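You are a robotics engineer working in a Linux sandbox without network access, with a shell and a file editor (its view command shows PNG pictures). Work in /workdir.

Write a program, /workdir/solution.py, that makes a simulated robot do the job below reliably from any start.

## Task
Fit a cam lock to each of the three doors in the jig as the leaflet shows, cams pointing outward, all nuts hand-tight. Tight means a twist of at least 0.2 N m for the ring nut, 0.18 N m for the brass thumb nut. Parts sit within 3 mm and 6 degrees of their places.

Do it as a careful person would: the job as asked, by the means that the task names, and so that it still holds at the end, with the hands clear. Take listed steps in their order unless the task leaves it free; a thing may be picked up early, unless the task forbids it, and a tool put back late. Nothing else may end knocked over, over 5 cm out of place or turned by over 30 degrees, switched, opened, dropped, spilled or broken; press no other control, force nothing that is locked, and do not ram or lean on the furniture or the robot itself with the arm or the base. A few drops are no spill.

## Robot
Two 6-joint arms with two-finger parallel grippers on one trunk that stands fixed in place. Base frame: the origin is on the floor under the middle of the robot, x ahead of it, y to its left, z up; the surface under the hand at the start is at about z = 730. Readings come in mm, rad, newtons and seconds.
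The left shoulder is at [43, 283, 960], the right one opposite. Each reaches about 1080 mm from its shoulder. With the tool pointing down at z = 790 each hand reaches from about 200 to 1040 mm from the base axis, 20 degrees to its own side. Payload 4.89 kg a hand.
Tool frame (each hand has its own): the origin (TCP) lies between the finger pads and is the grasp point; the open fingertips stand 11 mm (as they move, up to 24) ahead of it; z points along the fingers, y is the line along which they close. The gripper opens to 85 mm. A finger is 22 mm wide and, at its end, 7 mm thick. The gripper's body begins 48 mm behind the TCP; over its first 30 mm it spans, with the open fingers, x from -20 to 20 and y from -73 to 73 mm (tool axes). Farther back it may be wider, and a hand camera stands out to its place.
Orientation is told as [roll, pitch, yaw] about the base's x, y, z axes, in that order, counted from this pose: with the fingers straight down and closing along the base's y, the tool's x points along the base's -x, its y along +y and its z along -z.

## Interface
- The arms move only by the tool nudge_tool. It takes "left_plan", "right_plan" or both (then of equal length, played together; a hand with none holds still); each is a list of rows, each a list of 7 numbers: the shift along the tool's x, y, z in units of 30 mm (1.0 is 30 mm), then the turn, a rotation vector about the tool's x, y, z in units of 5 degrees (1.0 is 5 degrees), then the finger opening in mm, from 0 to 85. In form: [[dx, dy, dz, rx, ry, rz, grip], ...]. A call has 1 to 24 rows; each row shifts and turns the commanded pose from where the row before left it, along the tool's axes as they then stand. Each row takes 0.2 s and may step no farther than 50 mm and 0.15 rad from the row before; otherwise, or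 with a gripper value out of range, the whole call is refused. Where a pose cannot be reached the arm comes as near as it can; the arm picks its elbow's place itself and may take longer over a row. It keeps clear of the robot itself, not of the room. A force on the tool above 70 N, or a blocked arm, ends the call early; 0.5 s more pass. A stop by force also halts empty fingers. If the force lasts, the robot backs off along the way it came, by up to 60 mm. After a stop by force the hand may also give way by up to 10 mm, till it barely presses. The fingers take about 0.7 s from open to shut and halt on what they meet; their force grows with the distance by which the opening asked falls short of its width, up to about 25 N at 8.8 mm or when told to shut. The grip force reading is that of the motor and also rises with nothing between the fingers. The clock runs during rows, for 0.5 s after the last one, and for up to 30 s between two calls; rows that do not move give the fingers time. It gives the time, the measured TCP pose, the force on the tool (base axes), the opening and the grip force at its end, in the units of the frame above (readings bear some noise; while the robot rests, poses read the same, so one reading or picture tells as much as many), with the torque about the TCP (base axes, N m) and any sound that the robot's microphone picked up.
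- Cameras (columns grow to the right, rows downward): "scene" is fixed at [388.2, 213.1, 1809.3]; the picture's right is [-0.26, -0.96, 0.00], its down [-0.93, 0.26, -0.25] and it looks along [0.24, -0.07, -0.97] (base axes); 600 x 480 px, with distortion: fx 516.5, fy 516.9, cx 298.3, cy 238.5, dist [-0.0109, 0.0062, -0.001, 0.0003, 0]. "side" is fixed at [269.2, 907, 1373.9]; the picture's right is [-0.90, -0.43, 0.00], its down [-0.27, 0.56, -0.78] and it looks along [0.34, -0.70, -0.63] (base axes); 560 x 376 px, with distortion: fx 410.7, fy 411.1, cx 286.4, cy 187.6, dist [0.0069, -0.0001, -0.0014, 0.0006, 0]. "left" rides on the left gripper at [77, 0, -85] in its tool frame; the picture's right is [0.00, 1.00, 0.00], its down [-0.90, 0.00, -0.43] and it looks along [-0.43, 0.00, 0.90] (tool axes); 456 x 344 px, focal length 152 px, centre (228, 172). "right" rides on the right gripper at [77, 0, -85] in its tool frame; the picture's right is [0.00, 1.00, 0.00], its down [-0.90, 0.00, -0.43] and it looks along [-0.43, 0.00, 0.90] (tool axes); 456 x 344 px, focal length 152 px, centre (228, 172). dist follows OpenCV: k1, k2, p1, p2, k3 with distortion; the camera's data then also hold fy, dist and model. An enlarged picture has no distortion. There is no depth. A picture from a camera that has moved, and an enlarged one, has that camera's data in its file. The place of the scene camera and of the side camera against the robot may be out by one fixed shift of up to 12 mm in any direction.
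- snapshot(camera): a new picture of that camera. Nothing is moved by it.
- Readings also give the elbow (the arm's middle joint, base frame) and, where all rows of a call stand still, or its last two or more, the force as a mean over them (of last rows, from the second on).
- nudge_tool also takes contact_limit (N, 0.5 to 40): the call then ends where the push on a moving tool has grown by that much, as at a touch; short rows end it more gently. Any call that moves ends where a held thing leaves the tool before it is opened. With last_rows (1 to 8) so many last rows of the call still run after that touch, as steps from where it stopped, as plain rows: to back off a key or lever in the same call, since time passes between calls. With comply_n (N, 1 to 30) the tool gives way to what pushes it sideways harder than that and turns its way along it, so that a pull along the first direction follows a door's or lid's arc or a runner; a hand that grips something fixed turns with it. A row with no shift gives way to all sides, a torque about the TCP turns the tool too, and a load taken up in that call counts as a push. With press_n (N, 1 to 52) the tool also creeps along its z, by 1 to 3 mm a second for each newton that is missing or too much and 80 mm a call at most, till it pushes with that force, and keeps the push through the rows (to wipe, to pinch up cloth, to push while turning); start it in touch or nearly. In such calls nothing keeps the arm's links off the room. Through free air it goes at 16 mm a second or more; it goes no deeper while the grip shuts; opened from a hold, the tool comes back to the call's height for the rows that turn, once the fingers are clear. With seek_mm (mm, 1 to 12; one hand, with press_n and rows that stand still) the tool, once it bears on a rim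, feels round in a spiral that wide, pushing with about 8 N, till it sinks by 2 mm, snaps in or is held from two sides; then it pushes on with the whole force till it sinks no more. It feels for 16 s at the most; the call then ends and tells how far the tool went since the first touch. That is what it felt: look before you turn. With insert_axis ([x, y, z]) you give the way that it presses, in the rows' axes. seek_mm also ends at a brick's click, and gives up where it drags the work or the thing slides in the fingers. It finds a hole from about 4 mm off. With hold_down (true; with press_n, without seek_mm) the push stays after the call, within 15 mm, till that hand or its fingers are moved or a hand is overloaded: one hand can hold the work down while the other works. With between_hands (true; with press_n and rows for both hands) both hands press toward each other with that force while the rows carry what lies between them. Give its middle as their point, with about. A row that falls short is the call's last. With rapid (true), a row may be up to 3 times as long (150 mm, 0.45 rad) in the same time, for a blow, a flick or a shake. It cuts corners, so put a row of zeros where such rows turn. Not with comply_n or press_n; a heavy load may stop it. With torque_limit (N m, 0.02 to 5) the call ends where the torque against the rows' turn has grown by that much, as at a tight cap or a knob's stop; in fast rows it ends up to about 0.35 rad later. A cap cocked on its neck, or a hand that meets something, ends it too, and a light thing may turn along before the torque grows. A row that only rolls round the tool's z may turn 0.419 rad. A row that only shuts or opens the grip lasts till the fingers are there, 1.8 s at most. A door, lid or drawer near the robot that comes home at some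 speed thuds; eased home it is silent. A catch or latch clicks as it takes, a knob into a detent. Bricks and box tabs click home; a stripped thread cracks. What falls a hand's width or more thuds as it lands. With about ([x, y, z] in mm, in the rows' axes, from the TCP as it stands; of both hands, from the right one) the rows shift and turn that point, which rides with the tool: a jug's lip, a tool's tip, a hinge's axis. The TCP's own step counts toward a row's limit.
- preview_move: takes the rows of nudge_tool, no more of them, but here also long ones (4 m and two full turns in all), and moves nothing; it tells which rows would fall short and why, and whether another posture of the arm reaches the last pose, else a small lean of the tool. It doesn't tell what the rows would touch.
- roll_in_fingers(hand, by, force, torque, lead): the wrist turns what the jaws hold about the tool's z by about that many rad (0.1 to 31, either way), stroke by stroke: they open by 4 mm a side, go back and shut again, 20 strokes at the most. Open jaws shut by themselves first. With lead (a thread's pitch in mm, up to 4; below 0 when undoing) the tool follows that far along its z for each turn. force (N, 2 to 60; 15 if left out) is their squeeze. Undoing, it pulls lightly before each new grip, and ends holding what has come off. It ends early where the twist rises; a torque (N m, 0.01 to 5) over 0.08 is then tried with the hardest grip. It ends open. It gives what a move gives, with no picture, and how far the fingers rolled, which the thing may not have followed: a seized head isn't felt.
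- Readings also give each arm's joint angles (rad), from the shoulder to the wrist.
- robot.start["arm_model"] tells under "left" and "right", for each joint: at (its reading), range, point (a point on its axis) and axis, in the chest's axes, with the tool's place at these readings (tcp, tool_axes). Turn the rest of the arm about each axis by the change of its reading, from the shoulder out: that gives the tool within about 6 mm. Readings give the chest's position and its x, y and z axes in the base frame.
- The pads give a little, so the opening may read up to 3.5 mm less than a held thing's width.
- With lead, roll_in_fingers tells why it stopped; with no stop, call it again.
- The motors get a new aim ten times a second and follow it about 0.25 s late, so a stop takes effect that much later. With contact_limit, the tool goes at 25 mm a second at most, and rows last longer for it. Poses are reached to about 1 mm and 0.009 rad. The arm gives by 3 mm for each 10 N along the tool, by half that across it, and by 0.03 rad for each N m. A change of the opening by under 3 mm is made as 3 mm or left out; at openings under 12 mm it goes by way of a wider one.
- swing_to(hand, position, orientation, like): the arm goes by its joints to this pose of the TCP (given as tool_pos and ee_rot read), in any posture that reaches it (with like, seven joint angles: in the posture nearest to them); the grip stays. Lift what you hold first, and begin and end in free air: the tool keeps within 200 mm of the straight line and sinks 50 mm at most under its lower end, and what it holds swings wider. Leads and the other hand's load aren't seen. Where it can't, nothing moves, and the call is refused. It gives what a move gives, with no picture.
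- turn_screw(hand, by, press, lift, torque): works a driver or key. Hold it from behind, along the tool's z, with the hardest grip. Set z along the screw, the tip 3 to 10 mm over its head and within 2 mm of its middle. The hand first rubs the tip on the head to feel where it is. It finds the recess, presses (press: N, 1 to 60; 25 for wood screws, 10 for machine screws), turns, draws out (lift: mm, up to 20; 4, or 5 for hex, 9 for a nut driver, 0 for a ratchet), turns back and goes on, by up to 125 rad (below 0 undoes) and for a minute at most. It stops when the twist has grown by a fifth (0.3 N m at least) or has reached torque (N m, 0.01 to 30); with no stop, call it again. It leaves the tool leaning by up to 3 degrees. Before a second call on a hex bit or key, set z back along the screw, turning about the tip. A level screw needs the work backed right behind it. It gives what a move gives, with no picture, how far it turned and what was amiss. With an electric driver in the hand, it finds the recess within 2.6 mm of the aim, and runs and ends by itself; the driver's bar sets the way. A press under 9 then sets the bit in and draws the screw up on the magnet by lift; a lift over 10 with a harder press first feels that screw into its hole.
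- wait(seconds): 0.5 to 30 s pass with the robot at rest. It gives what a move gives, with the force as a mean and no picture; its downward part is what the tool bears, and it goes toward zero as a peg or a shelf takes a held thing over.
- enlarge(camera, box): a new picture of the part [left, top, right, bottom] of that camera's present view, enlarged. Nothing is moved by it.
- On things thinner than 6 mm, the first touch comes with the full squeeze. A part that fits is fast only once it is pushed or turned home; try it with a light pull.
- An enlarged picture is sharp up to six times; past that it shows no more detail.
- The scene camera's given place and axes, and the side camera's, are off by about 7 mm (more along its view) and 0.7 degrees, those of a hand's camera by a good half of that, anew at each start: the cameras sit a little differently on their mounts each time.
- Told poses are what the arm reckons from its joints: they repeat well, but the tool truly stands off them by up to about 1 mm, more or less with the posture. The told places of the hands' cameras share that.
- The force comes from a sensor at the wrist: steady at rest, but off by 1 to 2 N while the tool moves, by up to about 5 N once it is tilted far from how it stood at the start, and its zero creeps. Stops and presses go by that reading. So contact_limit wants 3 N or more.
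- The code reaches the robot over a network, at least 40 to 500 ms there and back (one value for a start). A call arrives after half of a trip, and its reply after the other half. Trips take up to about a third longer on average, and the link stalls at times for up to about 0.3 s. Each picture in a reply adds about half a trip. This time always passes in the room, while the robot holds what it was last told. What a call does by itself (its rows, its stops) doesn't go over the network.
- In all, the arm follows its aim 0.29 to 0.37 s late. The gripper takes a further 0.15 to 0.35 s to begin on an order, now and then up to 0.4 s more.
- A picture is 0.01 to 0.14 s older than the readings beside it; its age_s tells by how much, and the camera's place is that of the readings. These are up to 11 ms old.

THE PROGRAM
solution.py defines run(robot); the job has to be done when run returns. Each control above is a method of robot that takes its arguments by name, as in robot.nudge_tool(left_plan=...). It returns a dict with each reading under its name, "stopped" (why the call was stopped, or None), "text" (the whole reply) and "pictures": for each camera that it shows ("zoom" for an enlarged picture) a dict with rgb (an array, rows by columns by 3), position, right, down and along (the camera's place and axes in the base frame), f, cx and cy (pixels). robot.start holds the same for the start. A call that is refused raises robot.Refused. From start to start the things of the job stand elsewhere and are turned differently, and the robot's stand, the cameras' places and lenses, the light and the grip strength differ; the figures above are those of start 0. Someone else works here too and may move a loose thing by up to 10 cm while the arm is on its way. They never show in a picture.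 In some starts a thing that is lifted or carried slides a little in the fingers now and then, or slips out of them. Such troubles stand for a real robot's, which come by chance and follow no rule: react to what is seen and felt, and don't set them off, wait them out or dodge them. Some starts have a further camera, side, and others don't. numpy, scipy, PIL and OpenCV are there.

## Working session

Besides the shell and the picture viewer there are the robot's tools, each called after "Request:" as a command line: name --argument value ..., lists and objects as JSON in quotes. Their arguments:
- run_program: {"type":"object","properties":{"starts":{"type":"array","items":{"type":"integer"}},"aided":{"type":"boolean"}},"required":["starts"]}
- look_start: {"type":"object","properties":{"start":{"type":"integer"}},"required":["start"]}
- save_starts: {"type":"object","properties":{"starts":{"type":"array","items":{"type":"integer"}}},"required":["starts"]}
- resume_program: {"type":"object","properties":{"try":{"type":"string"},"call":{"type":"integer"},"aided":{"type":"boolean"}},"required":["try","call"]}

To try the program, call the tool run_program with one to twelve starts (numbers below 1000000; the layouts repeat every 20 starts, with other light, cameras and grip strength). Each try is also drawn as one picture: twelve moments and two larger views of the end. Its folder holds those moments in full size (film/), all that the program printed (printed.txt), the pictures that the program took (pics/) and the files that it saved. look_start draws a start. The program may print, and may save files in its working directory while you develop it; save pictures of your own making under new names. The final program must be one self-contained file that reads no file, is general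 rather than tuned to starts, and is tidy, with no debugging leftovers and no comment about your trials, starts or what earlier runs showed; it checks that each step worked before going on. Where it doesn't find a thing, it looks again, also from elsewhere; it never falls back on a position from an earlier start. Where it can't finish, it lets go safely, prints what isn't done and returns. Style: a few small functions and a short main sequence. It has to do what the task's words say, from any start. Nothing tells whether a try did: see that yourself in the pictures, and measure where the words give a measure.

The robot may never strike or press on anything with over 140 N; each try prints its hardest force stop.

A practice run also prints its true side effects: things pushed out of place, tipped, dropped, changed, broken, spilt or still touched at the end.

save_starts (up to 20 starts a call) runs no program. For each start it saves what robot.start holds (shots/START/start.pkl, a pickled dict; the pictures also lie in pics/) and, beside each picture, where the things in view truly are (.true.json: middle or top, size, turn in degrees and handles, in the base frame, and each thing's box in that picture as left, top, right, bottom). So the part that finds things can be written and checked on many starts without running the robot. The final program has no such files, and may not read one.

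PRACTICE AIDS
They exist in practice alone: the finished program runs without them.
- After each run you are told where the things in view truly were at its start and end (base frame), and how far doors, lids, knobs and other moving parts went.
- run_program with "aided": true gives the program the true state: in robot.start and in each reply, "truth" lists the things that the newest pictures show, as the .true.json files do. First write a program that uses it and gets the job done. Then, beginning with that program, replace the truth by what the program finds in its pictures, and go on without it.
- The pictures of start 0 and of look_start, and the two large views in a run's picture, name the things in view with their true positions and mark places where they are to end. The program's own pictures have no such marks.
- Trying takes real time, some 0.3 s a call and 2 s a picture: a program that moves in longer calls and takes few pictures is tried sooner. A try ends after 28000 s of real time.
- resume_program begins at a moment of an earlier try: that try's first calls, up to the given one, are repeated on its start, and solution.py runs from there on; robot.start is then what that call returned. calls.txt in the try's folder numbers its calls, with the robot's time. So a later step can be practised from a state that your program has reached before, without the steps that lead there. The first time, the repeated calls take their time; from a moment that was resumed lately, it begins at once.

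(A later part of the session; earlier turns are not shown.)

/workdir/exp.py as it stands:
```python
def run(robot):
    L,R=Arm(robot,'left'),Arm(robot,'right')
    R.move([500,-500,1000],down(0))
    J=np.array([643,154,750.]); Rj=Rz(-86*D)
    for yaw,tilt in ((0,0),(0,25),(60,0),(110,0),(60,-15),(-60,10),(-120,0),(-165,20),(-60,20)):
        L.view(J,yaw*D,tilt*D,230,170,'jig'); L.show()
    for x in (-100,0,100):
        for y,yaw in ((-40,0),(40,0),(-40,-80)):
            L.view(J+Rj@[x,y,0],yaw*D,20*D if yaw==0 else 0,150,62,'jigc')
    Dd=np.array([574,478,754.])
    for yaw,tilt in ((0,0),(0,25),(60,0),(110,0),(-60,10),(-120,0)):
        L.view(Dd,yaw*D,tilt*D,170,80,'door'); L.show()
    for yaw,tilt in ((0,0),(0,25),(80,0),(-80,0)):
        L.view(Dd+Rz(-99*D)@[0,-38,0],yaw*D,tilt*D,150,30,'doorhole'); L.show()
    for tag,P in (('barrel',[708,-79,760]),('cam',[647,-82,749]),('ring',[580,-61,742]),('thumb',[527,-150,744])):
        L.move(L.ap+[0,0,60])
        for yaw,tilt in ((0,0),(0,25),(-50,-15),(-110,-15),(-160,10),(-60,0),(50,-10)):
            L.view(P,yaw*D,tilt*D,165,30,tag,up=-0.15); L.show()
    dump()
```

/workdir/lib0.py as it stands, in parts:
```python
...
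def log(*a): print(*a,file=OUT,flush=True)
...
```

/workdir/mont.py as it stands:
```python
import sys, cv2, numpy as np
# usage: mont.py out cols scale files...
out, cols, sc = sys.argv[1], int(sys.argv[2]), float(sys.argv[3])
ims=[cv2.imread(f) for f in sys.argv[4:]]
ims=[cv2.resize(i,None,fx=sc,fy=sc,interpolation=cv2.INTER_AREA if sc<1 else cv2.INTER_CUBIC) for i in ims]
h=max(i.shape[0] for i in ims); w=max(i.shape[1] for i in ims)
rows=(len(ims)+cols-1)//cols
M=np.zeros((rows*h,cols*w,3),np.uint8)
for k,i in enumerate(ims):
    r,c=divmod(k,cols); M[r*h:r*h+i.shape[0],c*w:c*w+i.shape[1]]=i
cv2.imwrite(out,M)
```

Request:
run_program --starts '[11]'

```text
start 11: the program ran to its end; ended at 194 s after 118 calls; force stops 0; side effects: none; picture: runs/006_start11/film.png
truly, at the start (base frame, mm): door jig middle [643.0, 154.0, 742.0], turned -86.0 degrees; lock barrel middle [708.0, -79.0, 760.0], turned -87.0 degrees; red pigeonhole door middle [574.0, 478.0, 752.0], turned -99.0 degrees; lock cam middle [647.0, -82.0, 749.0], turned -87.0 degrees; lock barrel middle [711.0, -141.0, 760.0], turned -87.0 degrees; yellow pigeonhole door middle [560.0, 391.0, 752.0], turned -99.0 degrees; lock cam middle [650.0, -144.0, 749.0], turned -87.0 degrees; lock barrel middle [715.0, -203.0, 760.0], turned -87.0 degrees; blue pigeonhole door middle [587.0, 565.0, 752.0], turned -99.0 degrees; lock cam middle [654.0, -206.0, 749.0], turned -87.0 degrees; ring nut middle [580.0, -61.0, 742.0], turned 142.0 degrees; brass thumb nut middle [513.0, -42.0, 738.0], turned 81.0 degrees; ring nut middle [582.0, -147.0, 742.0], turned -87.0 degrees; brass thumb nut middle [527.0, -150.0, 744.0], turned -87.0 degrees; ring nut middle [575.0, -199.0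, 742.0], turned 68.0 degrees; brass thumb nut middle [492.0, -198.0, 740.0], turned 144.0 degrees
truly, at the end (base frame, mm): door jig middle [643.0, 154.0, 742.0], turned -86.0 degrees; lock barrel middle [708.0, -79.0, 760.0], turned -87.0 degrees; red pigeonhole door middle [574.0, 478.0, 752.0], turned -99.0 degrees; lock cam middle [647.0, -82.0, 749.0], turned -87.0 degrees; lock barrel middle [711.0, -141.0, 760.0], turned -87.0 degrees; yellow pigeonhole door middle [560.0, 391.0, 752.0], turned -99.0 degrees; lock cam middle [650.0, -144.0, 749.0], turned -87.0 degrees; lock barrel middle [715.0, -203.0, 760.0], turned -87.0 degrees; blue pigeonhole door middle [587.0, 565.0, 752.0], turned -99.0 degrees; lock cam middle [654.0, -206.0, 749.0], turned -87.0 degrees; ring nut middle [580.0, -61.0, 742.0], turned 142.0 degrees; brass thumb nut middle [513.0, -42.0, 738.0], turned 81.0 degrees; ring nut middle [582.0, -147.0, 742.0], turned -87.0 degrees; brass thumb nut middle [527.0, -150.0, 744.0], turned -87.0 degrees; ring nut middle [575.0, -199.0, 742.0], turned 68.0 degrees; brass thumb nut middle [492.0, -198.0, 740.0], turned 144.0 degrees
```

```bash
cd /workdir; d=$(ls -d runs/*|tail -1); cut -c1-70 $d/out.txt | head -12; rm tmp/a.png; python3 mont.py tmp/a.png 4 1 $(ls $d/pics/*zoom.png | sed -n '2p;3p;10,12p;19,20p;25,27p;31,32p;38,39p;45p;52p')
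```

```text
 4.2 [620.3 154.  873.1] [0. 0. 0.] F [0.3 0.1 0.3] T [-0.01  0.05 -0.
 6.5 [674.7 154.6 870.9] [ 0.     0.438 -0.002] F [0.  0.2 1.1] T [-0.
 9.8 [631.7 134.4 872.9] [-0.001  0.004  1.045] F [ 0.4 -0.3 -0.6] T [
 12.7 [650.2 133.4 872.7] [0.002 0.004 1.922] F [-0.3 -0.1  0.2] T [ 0
 15.6 [616.3 107.8 862.5] [ 0.002 -0.262  1.045] F [0.7 0.5 0. ] T [-0
 20.3 [642.5 154.7 874.8] [-0.002  0.178 -1.045] F [-0.3 -0.2  0.9] T 
 23.4 [654.3 173.  872.8] [-0.002  0.    -2.096] F [-0.2 -0.4  0.5] T 
 26.3 [622.5 148.1 872.9] [ 0.     0.349 -2.876] F [ 0.2  0.1 -0.1] T 
 30.6 [653.6 135.2 872.8] [ 0.     0.349 -1.047] F [-0.4  0.5  1.4] T 
 61.8 [576.2 477.3 822.4] [0.002 0.    0.004] F [-0.3 -0.7 -0.2] T [ 0
 64.1 [605.4 477.5 814.1] [0.    0.438 0.003] F [-0.4  0.3  1.7] T [-0
 67.4 [574.8 479.9 822. ] [0.002 0.004 1.049] F [0.3 0.1 0. ] T [ 0.  
```

View /workdir/tmp/a.png

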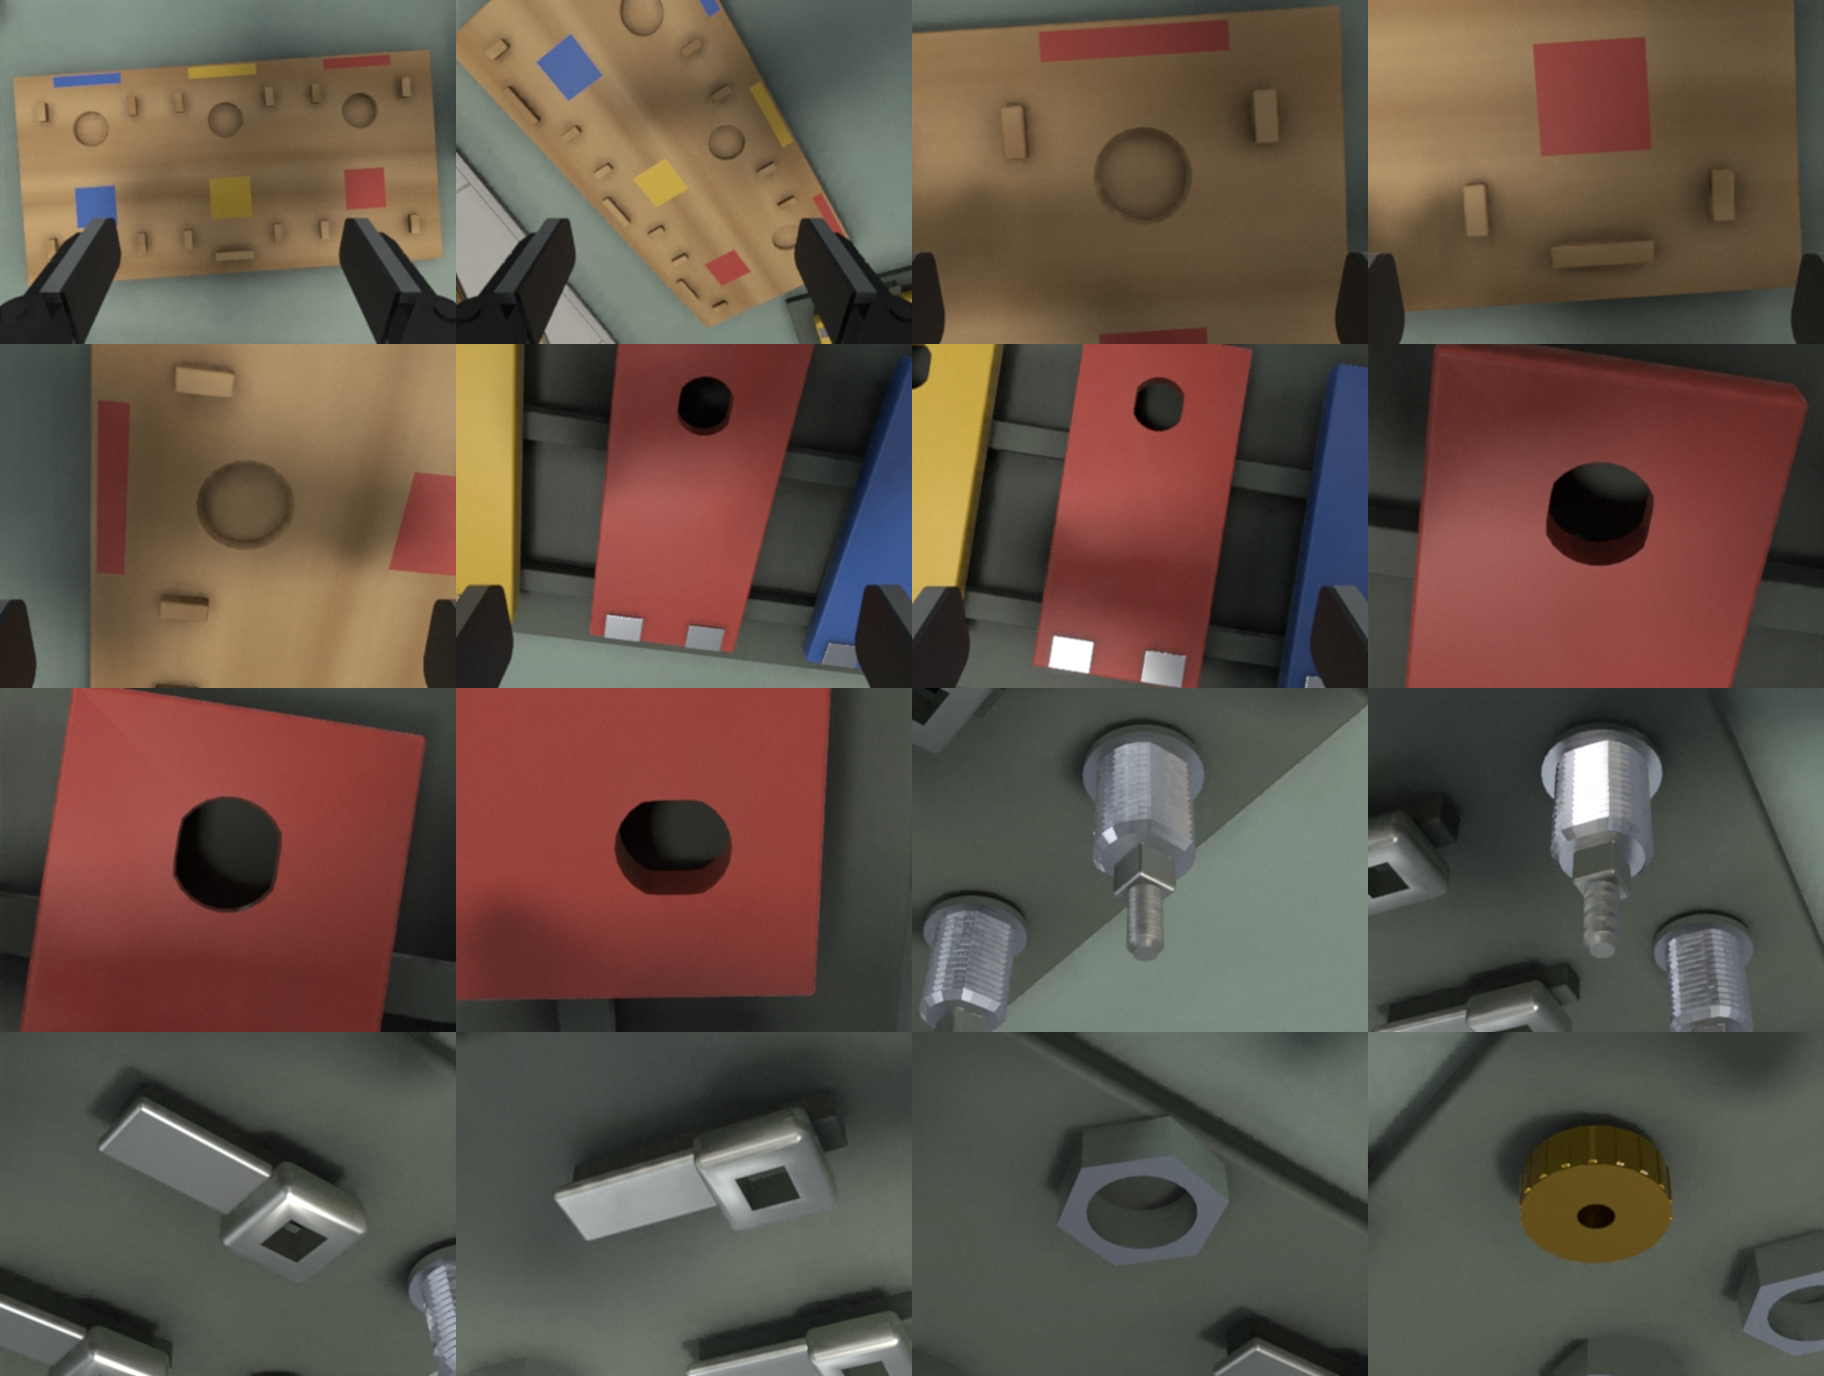

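```bash
cd /workdir; cat > meas.py <<'E'
import pickle, numpy as np, cv2
from scipy.spatial.transform import Rotation as Rot
from scipy.optimize import least_squares
from scipy.ndimage import map_coordinates, gaussian_filter
np.set_printoptions(precision=3,suppress=True,linewidth=200)
D=np.pi/180
def RV(v): return Rot.from_rotvec(v).as_matrix()
def Rz(a): return RV([0,0,a])
CAMR=np.array([[0,1,0],[-.9026,0,-.4305],[-.4305,0,.9026]]).T
def cam(e,he):
    p=e['pic']; Rc=np.array([p['right'],p['down'],p['along']]).T
    Rc=Rot.from_matrix(Rc).as_matrix()
    return p['position']+Rc@CAMR.T@he[:3], Rc@RV(he[3:]*D)
def proj(e,he,X):
    c,R=cam(e,he); q=(X-c)@R; p=e['pic']
    return q[...,:2]/q[...,2:]*p['f']+[p['cx'],p['cy']]
def ortho(e,he,O,R,xr,yr,res):
    xs=np.arange(xr[0],xr[1],res); ys=np.arange(yr[1],yr[0],-res)
    X,Y=np.meshgrid(xs,ys); P=O+X[...,None]*R[:,0]+Y[...,None]*R[:,1]
    u=proj(e,he,P).astype(np.float32)-0.5
    return cv2.remap(e['pic']['rgb'],u[...,0],u[...,1],cv2.INTER_CUBIC)
def poly(pts,z,n=8,trim=.1):
    pts=np.array(pts,float); P=[];T=[]
    for a,b in zip(pts,np.roll(pts,-1,0)):
        t=np.linspace(trim,1-trim,n)[:,None]; P.append(np.c_[a+(b-a)*t,np.full(n,z)]); T.append(np.tile(np.r_[(b-a)/np.linalg.norm(b-a),0],(n,1)))
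    return np.vstack(P),np.vstack(T)
def rect(cx,cy,w,h,z,n=8,trim=.1): return poly([(cx-w/2,cy-h/2),(cx+w/2,cy-h/2),(cx+w/2,cy+h/2),(cx-w/2,cy+h/2)],z,n,trim)
def circ(cx,cy,r,z,n=32):
    a=np.arange(n)*2*np.pi/n
    return np.c_[cx+r*np.cos(a),cy+r*np.sin(a),np.full(n,z)],np.c_[-np.sin(a),np.cos(a),0*a]
def cat(*L): return np.vstack([l[0] for l in L]),np.vstack([l[1] for l in L])
def search(e,he,P,T,r):
    u=proj(e,he,P); t=proj(e,he,P+T*.01)-u; t/=np.linalg.norm(t,axis=1)[:,None]; n=np.c_[-t[:,1],t[:,0]]
    if 'sm' not in e: e['sm']=gaussian_filter(e['pic']['rgb'].astype(float),(.8,.8,0))
    s=np.arange(-r-1,r+1.01,.5); q=u[:,None]+s[None,:,None]*n[:,None]-0.5
    pr=sum(np.stack([map_coordinates(e['sm'][...,c],[q[...,1]+k*t[:,None,1],q[...,0]+k*t[:,None,0]],order=1,mode='nearest') for c in range(3)],-1) for k in(-1.5,0,1.5))/3
    g=np.linalg.norm(pr[:,2:]-pr[:,:-2],axis=2); s=s[1:-1]
    i=np.clip(g.argmax(1),1,len(s)-2); k=np.arange(len(u)); a,b,c=g[k,i-1],g[k,i],g[k,i+1]
    d=s[i]+.25*np.clip((a-c)/np.minimum(a-2*b+c,-1e-6),-2,2)
    H,W=e['sm'].shape[:2]; ok=(u[:,0]>3)&(u[:,0]<W-3)&(u[:,1]>3)&(u[:,1]<H-3)&(b>2)&(np.abs(d)<r)
    return u+n*d[:,None],n,ok
def fit(E,model,x,radii,free=None):
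    x=np.array(x,float); free=np.arange(len(x)) if free is None else np.array(free)
    for r in radii:
        obs=[]
        for e in E:
            he,P,T,vis=model(x,e); m,n,ok=search(e,he,P,T,r); obs.append((m,n,ok&vis))
        def res(y,split=False):
            z=x.copy(); z[free]=y; out=[]
            for e,(m,n,ok) in zip(E,obs):
                he,P,T,vis=model(z,e); out.append(((proj(e,he,P)-m)*n).sum(1)[ok])
            return out if split else np.concatenate(out)
        s=least_squares(res,x[free],loss='cauchy',f_scale=max(.4,r/6),max_nfev=15); x[free]=s.x
    print('median res per view',np.array([np.median(np.abs(o)) if len(o) else 0 for o in res(s.x,True)]))
    return x
def draw(e,he,P,sc=1):
    im=cv2.resize(e['pic']['rgb'][...,::-1],None,fx=sc,fy=sc,interpolation=cv2.INTER_CUBIC)
    for u in proj(e,he,P): 
        if np.abs(u).max()<5000: cv2.circle(im,(int((u[0]*sc-.5)*16),int((u[1]*sc-.5)*16)),12,(0,255,0),-1,cv2.LINE_AA,4)
    return im
def mont(ims,cols):
    while len(ims)%cols: ims=ims+[ims[0]*0]
    return np.vstack([np.hstack(ims[i:i+cols]) for i in range(0,len(ims),cols)])
E
cat > m1.py <<'E'
from meas import *
LG=pickle.load(open('runs/006_start11/log.pkl','rb'))
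E=[e for e in LG if e['tag']=='jig']
im=ortho(E[1],np.zeros(6),np.array([643,154,750.]),Rz(-86*D),(-170,170),(-90,90),.25)
for x in range(-160,161,20): cv2.line(im,((x+170)*4,0),((x+170)*4,720),(255,255,255) if x else (0,0,0),1)
for y in range(-80,81,20): cv2.line(im,(0,(90-y)*4),(1360,(90-y)*4),(255,255,255) if y else (0,0,0),1)
cv2.imwrite('tmp/a.png',im[...,::-1])
E
python3 m1.py
```

```text
(no output)
```

View /workdir/tmp/a.png

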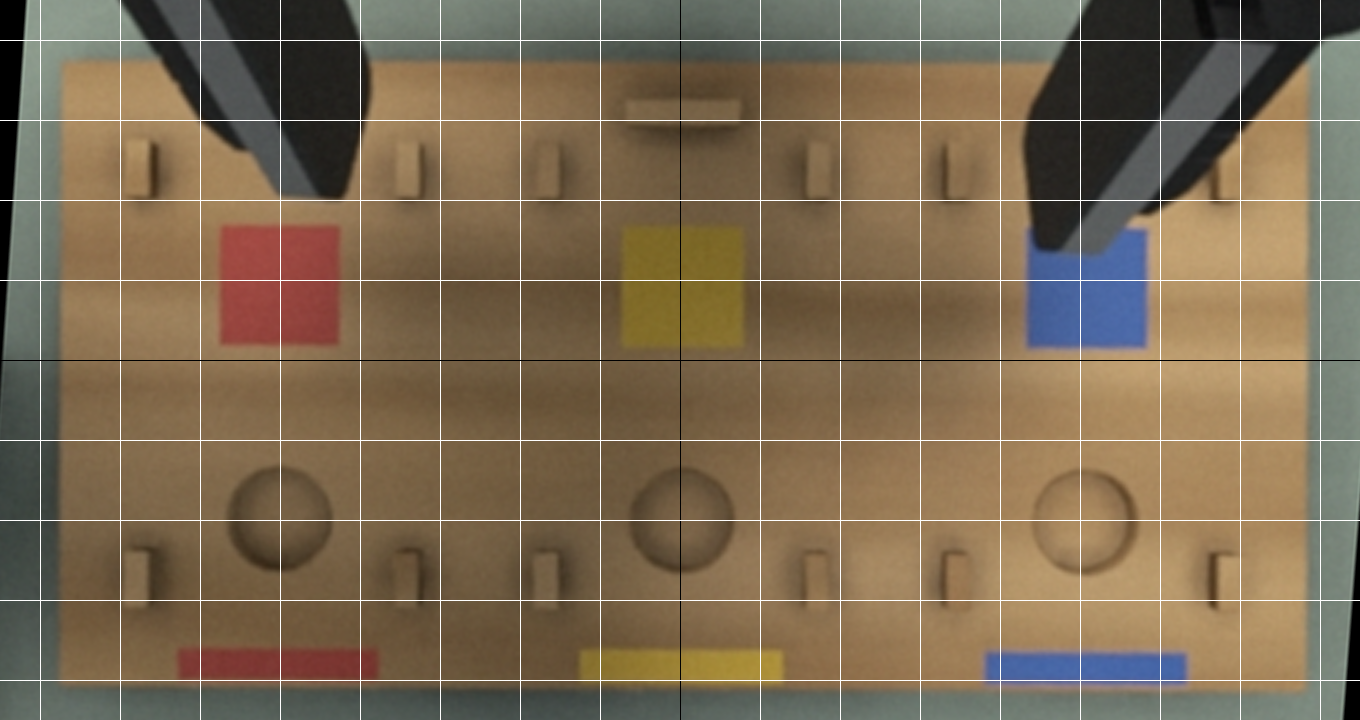

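```bash
cd /workdir; cat > m1.py <<'E'
from meas import *
LG=pickle.load(open('runs/006_start11/log.pkl','rb'))
E=[e for e in LG if e['tag'] in('jig','jigc')]
names='hx hy hz rx ry rz x y z yaw pitch sqy sq sty stw sth py pr pz ez ew eh ey'.split()
x0=[0,0,0,0,0,0,643,154,750,-86,100,22,30,-73,50,8,-37,13,0,0,310,156,0]
def model(x,e):
    v=dict(zip(names,x)); L=[]
    for k in (-1,0,1):
        L+=[rect(k*v['pitch'],v['sqy'],v['sq'],v['sq'],0),rect(k*v['pitch'],v['sty'],v['stw'],v['sth'],0,5,.25)]
        if full: L+=[circ(k*v['pitch'],v['py'],v['pr'],v['pz'])]
    if full: L+=[rect(0,v['ey'],v['ew'],v['eh'],v['ez'],20)]
    P,T=cat(*L); R=Rz(v['yaw']*D)
    return x[:6],P@R.T+x[6:9],T@R.T,True
full=False
x=fit(E,model,x0,[14,8,5],free=range(10))
x=fit(E,model,x,[4,3,2],free=[i for i in range(16) if names[i]!='sqy'])
print({k:round(float(a),2) for k,a in zip(names,x)})
full=True
x=fit(E,model,x,[4,3,2],free=range(16,23))
print({k:round(float(a),2) for k,a in zip(names,x)})
np.save('tmp/jig11.npy',x)
ims=[]
for i in (9,10,11):
    im=ortho(E[i],x[:6],x[6:9]+Rz(x[9]*D)@[-100,0,5],Rz(x[9]*D),(-50,50),(-80,80),1/6)
    for a in range(-50,51,10): cv2.line(im,((a+50)*6,0),((a+50)*6,960),(255,255,255) if a else (0,0,0),1)
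    for y in range(-80,81,10): cv2.line(im,(0,(80-y)*6),(1360,(80-y)*6),(255,255,255) if y else (0,0,0),1)
    ims.append(im[...,::-1])
cv2.imwrite('tmp/a.png',mont(ims,3))
E
python3 m1.py
```

```text
median res per view [0.27  0.293 0.189 0.209 0.206 0.211 0.252 0.315 0.296 1.126 0.172 0.484 0.666 0.159 0.518 0.311 0.217 0.169]
median res per view [0.216 0.182 0.146 0.181 0.141 0.165 0.184 0.224 0.19  0.592 0.146 0.175 0.201 0.304 0.327 0.506 0.058 0.124]
{'hx': -3.87, 'hy': -0.37, 'hz': -0.03, 'rx': 0.06, 'ry': 0.14, 'rz': -0.04, 'x': 642.62, 'y': 153.23, 'z': 750.46, 'yaw': -86.18, 'pitch': 99.98, 'sqy': 22.0, 'sq': 29.84, 'sty': -72.01, 'stw': 49.96, 'sth': 7.97, 'py': -37.0, 'pr': 13.0, 'pz': 0.0, 'ez': 0.0, 'ew': 310.0, 'eh': 156.0, 'ey': 0.0}
median res per view [0.184 0.195 0.139 0.156 0.151 0.151 0.165 0.248 0.182 0.573 0.21  0.308 0.305 0.223 0.322 0.503 0.087 0.148]
{'hx': -3.87, 'hy': -0.37, 'hz': -0.03, 'rx': 0.06, 'ry': 0.14, 'rz': -0.04, 'x': 642.62, 'y': 153.23, 'z': 750.46, 'yaw': -86.18, 'pitch': 99.98, 'sqy': 22.0, 'sq': 29.84, 'sty': -72.01, 'stw': 49.96, 'sth': 7.97, 'py': -35.95, 'pr': 13.2, 'pz': -0.64, 'ez': -0.68, 'ew': 309.65, 'eh': 155.63, 'ey': 0.01}
```

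View /workdir/tmp/a.png

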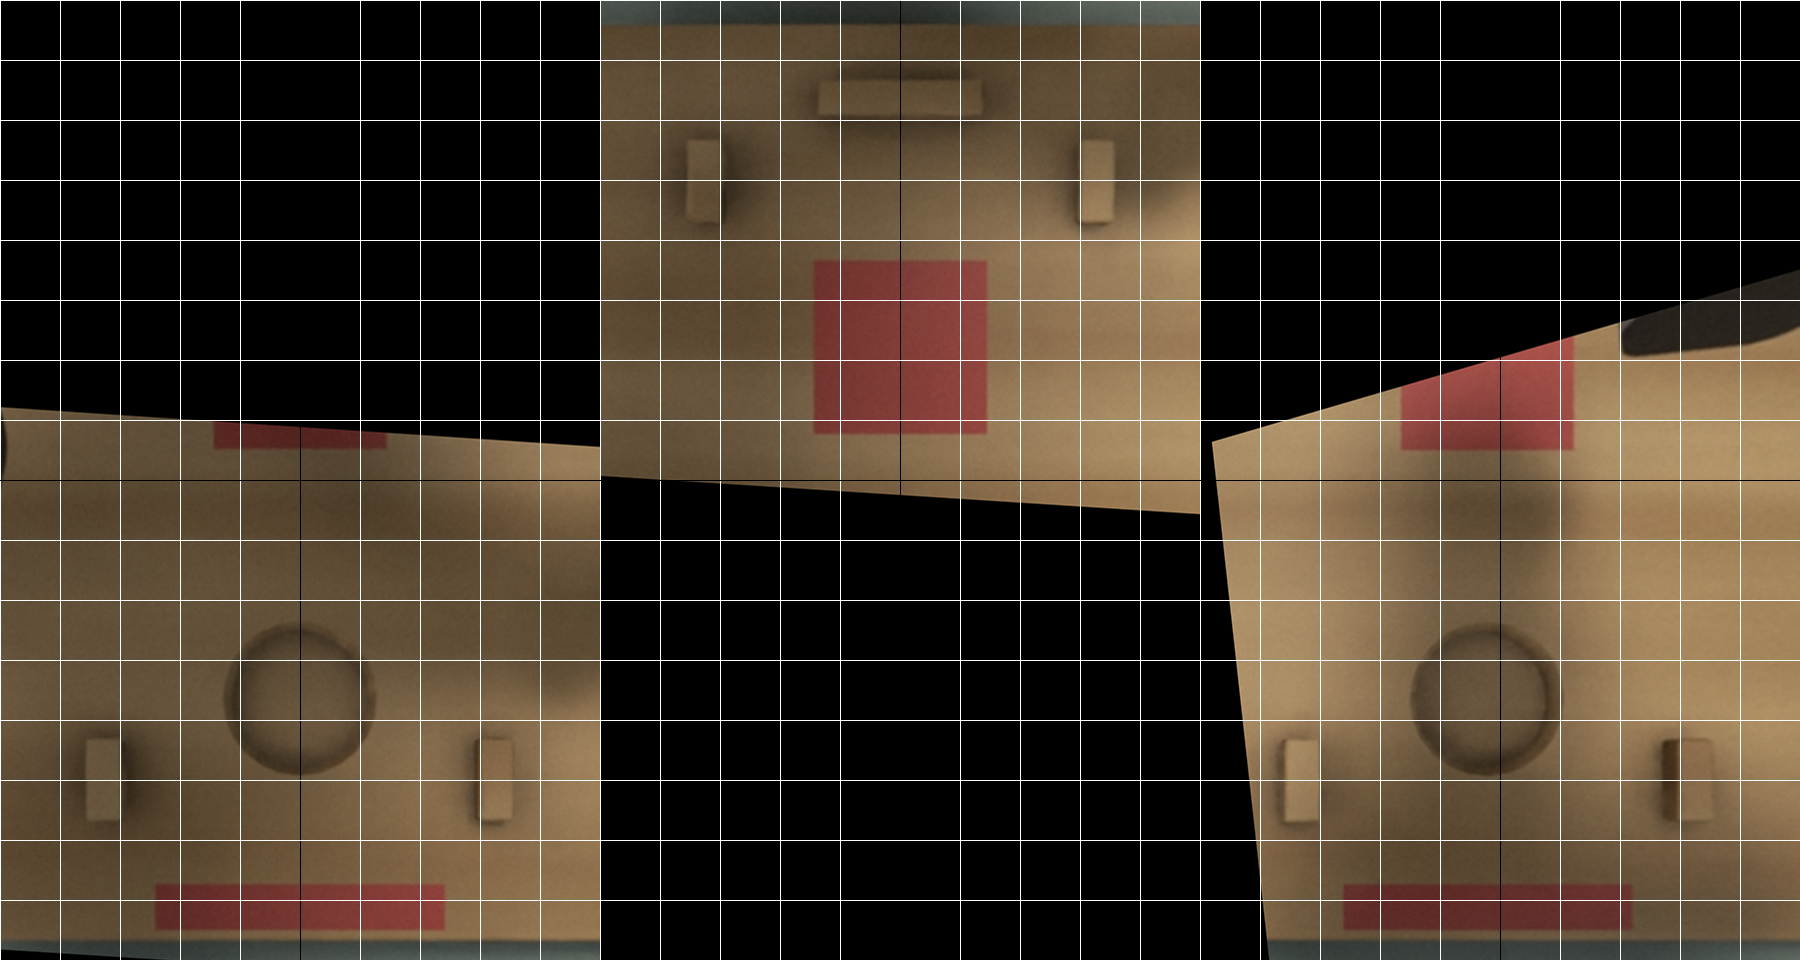

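```bash
cd /workdir; cat > m2.py <<'E'
from meas import *
LG=pickle.load(open('runs/006_start11/log.pkl','rb'))
he=np.load('tmp/jig11.npy')[:6]
def run(tags,P0,build,radii,free0=('x','y','yaw')):
    E=[e for e in LG if e['tag'] in tags]; names=list(P0)
    def model(x,e):
        v=dict(zip(names,x)); R=Rz(v['yaw']*D); O=np.array([v['x'],v['y'],0]); c=(cam(e,he)[0]-O)@R
        P,T=build(v,c); return he,P@R.T+O,T@R.T,True
    x=fit(E,model,list(P0.values()),radii[:2],[names.index(k) for k in free0])
    x=fit(E,model,x,radii[1:])
    print(tags,{k:round(float(a),2) for k,a in zip(names,x)})
    return [draw(e,he,model(x,e)[1]) for e in E]
def door(v,c):
    P,T=circ(0,v['hy'],v['hr'],v['z'],40); k=np.abs(np.cos(np.arange(40)*np.pi/20))<.8
    Q,U=rect(0,v['hy'],v['hw'],8,v['z']); k2=np.abs(U[:,1])>.5
    return cat(rect(0,0,v['w'],v['h'],v['z'],12),(P[k],T[k]),(Q[k2],U[k2]))
a=run(('door','doorhole'),dict(x=574,y=478,yaw=-99,z=756,w=58,h=120,hy=-36,hr=10.5,hw=18.5),door,[10,6,4,3])
def ring(v,c):
    a=np.arange(6)*np.pi/3+np.pi/6; return cat(poly(np.c_[np.cos(a),np.sin(a)]*v['af']/np.sqrt(3),v['z']),circ(0,0,v['r'],v['z']))
b=run(('ring',),dict(x=580,y=-61,yaw=142,z=747,af=26,r=9.5),ring,[8,5,4,3])
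def thumb(v,c): return cat(circ(0,0,v['R'],v['z']),circ(0,0,v['r'],v['z']))
c=run(('thumb',),dict(x=527,y=-150,yaw=0,z=750,R=13,r=3.2),thumb,[8,5,4,3])
def camm(v,c): return cat(rect(0,0,v['hw'],v['hw'],v['z']),poly([(-v['tw']/2,-14),(-v['tw']/2,-v['tl']),(v['tw']/2,-v['tl']),(v['tw']/2,-14)],v['tz']))
d=run(('cam',),dict(x=647+14,y=-82+1,yaw=-87,z=753,hw=9,tw=14,tl=38,tz=748),camm,[10,6,4,3])
cv2.imwrite('tmp/a.png',mont(a[:1]+a[6:9]+b[:2]+c[:2]+d[:4],4))
E
python3 m2.py
```

```text
median res per view [2.58  2.58  0.974 2.055 0.861 2.015 5.049 0.726 0.842 4.051]
median res per view [0.525 0.258 0.357 0.304 0.378 0.631 0.431 0.191 0.32  0.423]
('door', 'doorhole') {'x': 573.46, 'y': 477.61, 'yaw': -98.86, 'z': 756.2, 'w': 57.63, 'h': 119.52, 'hy': -35.78, 'hr': 9.32, 'hw': 16.69}
median res per view [0.564 0.536 0.618 1.473 1.522 1.388 0.558]
median res per view [0.828 0.419 0.118 0.844 0.817 1.053 0.191]
('ring',) {'x': 579.95, 'y': -61.97, 'yaw': 141.85, 'z': 747.24, 'af': 26.14, 'r': 9.42}
median res per view [1.033 0.551 1.027 1.245 0.714 0.403 0.395]
median res per view [1.059 0.504 0.462 0.355 0.472 0.753 0.243]
('thumb',) {'x': 526.3, 'y': -150.87, 'yaw': -31.59, 'z': 750.21, 'R': 13.27, 'r': 3.29}
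median res per view [1.307 2.162 1.172 1.031 1.486 1.247 1.698]
median res per view [0.342 1.117 0.415 0.472 0.806 0.187 0.288]
('cam',) {'x': 660.99, 'y': -82.0, 'yaw': -87.53, 'z': 753.3, 'hw': 8.54, 'tw': 12.93, 'tl': 37.23, 'tz': 748.29}
```

View /workdir/tmp/a.png

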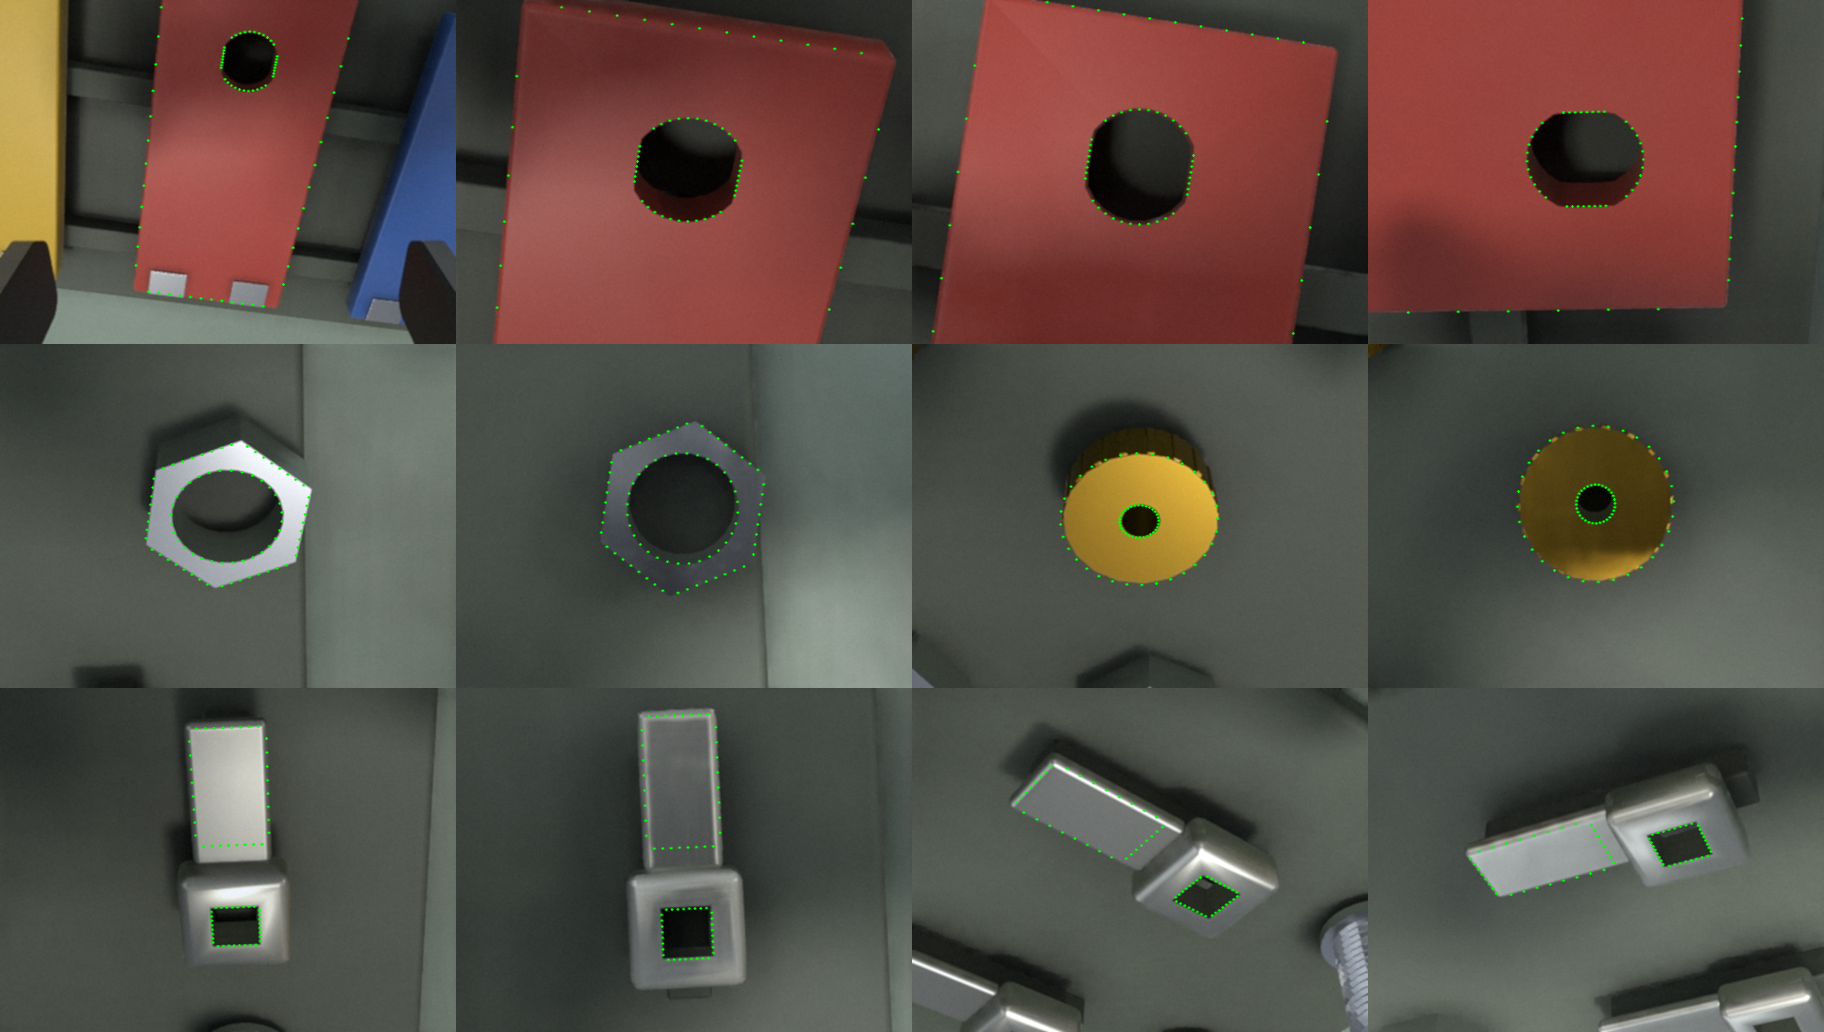

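```bash
cd /workdir; cat > m3.py <<'E'
from meas import *
LG=pickle.load(open('runs/006_start11/log.pkl','rb'))
he=np.load('tmp/jig11.npy')[:6]
exec(open('m2.py').read().split('def door')[0].split('[:6]\n')[1])
def sil(r,z0,z1,c,n=6):
    a=np.arctan2(c[1],c[0]); b=np.arccos(r/np.hypot(*c[:2])); z=np.linspace(z0,z1,n)
    return cat(*[(np.c_[np.full(n,r*np.cos(t)),np.full(n,r*np.sin(t)),z],np.tile([0,0,1.],(n,1))) for t in(a+b,a-b)])
def arc(r,z,c,a0,a1,n=10):
    a=np.arctan2(c[1],c[0])+np.linspace(a0,a1,n)*D
    return np.c_[r*np.cos(a),r*np.sin(a),np.full(n,z)],np.c_[-np.sin(a),np.cos(a),0*a]
def barrel(v,c):
    return cat(arc(v['fr'],738+v['fz'],c,-105,105,20),sil(v['sr'],738+34,738+41,c),arc(v['tr'],738+v['tz'],c,0,340,12),rect(0,0,v['sq'],v['sq'],738+v['sz'],4,.2))
a=run(('barrel',),dict(x=707.5,y=-79.5,yaw=-87,fr=11.5,fz=3,sr=3,tr=2,tz=44,sq=8,sz=31.5),barrel,[5,4,3,3])
E=[e for e in LG if e['tag']=='barrel']
ims=[]
for e in (E[2],E[3],E[6]):
    O=np.array([707.5,-79.7,738.2]); c=cam(e,he)[0]-O; h=np.cross([0,0,1],c); h/=np.linalg.norm(h)
    im=ortho(e,he,O,np.c_[h,[0,0,1]],(-15,15),(-12,50),1/12)[...,::-1].copy()
    for z in range(0,50,5): cv2.line(im,(0,(50-z)*12),(360,(50-z)*12),(0,255,0),1)
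    for x in (-9,-8,-3,3,8,9): cv2.line(im,((x+15)*12,0),((x+15)*12,744),(0,0,255),1)
    ims.append(im)
e=pickle.load(open('runs/004_start0/log.pkl','rb'))[7]
ax=np.array([np.cos(110*D),np.sin(110*D),0]); 
best=None
u=np.array([[125,215],[333,116]],float); c,R=cam(e,np.zeros(6)); d=np.c_[(u-[e['pic']['cx'],e['pic']['cy']])/e['pic']['f'],[1,1]]@R.T
P=c+d*((np.array([741.5,734])-c[2])/d[:,2])[:,None]; ax=P[1]-P[0]; print(np.linalg.norm(ax)); ax/=np.linalg.norm(ax); h=np.cross(ax,[0,0,1]); h/=np.linalg.norm(h)
im=ortho(e,np.zeros(6),P[0],np.c_[h,ax],(-15,15),(-12,50),1/12)[...,::-1].copy()
ims.append(im.copy())
for z in range(0,50,5): cv2.line(im,(0,(50-z)*12),(360,(50-z)*12),(0,255,0),1)
for x in (-9,-3,3,9): cv2.line(im,((x+15)*12,0),((x+15)*12,744),(0,0,255),1)
ims.append(im)
cv2.imwrite('tmp/a.png',np.vstack([mont(ims,5),mont(a[:4],4)[:,:1800]]))
E
python3 m3.py
```

```text
median res per view [1.122 0.781 1.636 1.45  0.624 1.493 0.772]
median res per view [0.667 0.482 0.3   0.276 0.51  0.709 0.432]
('barrel',) {'x': 707.84, 'y': -79.58, 'yaw': -85.69, 'fr': 11.55, 'fz': 4.4, 'sr': 2.98, 'tr': 1.98, 'tz': 44.29, 'sq': 7.45, 'sz': 31.93}
41.888289280102036
```

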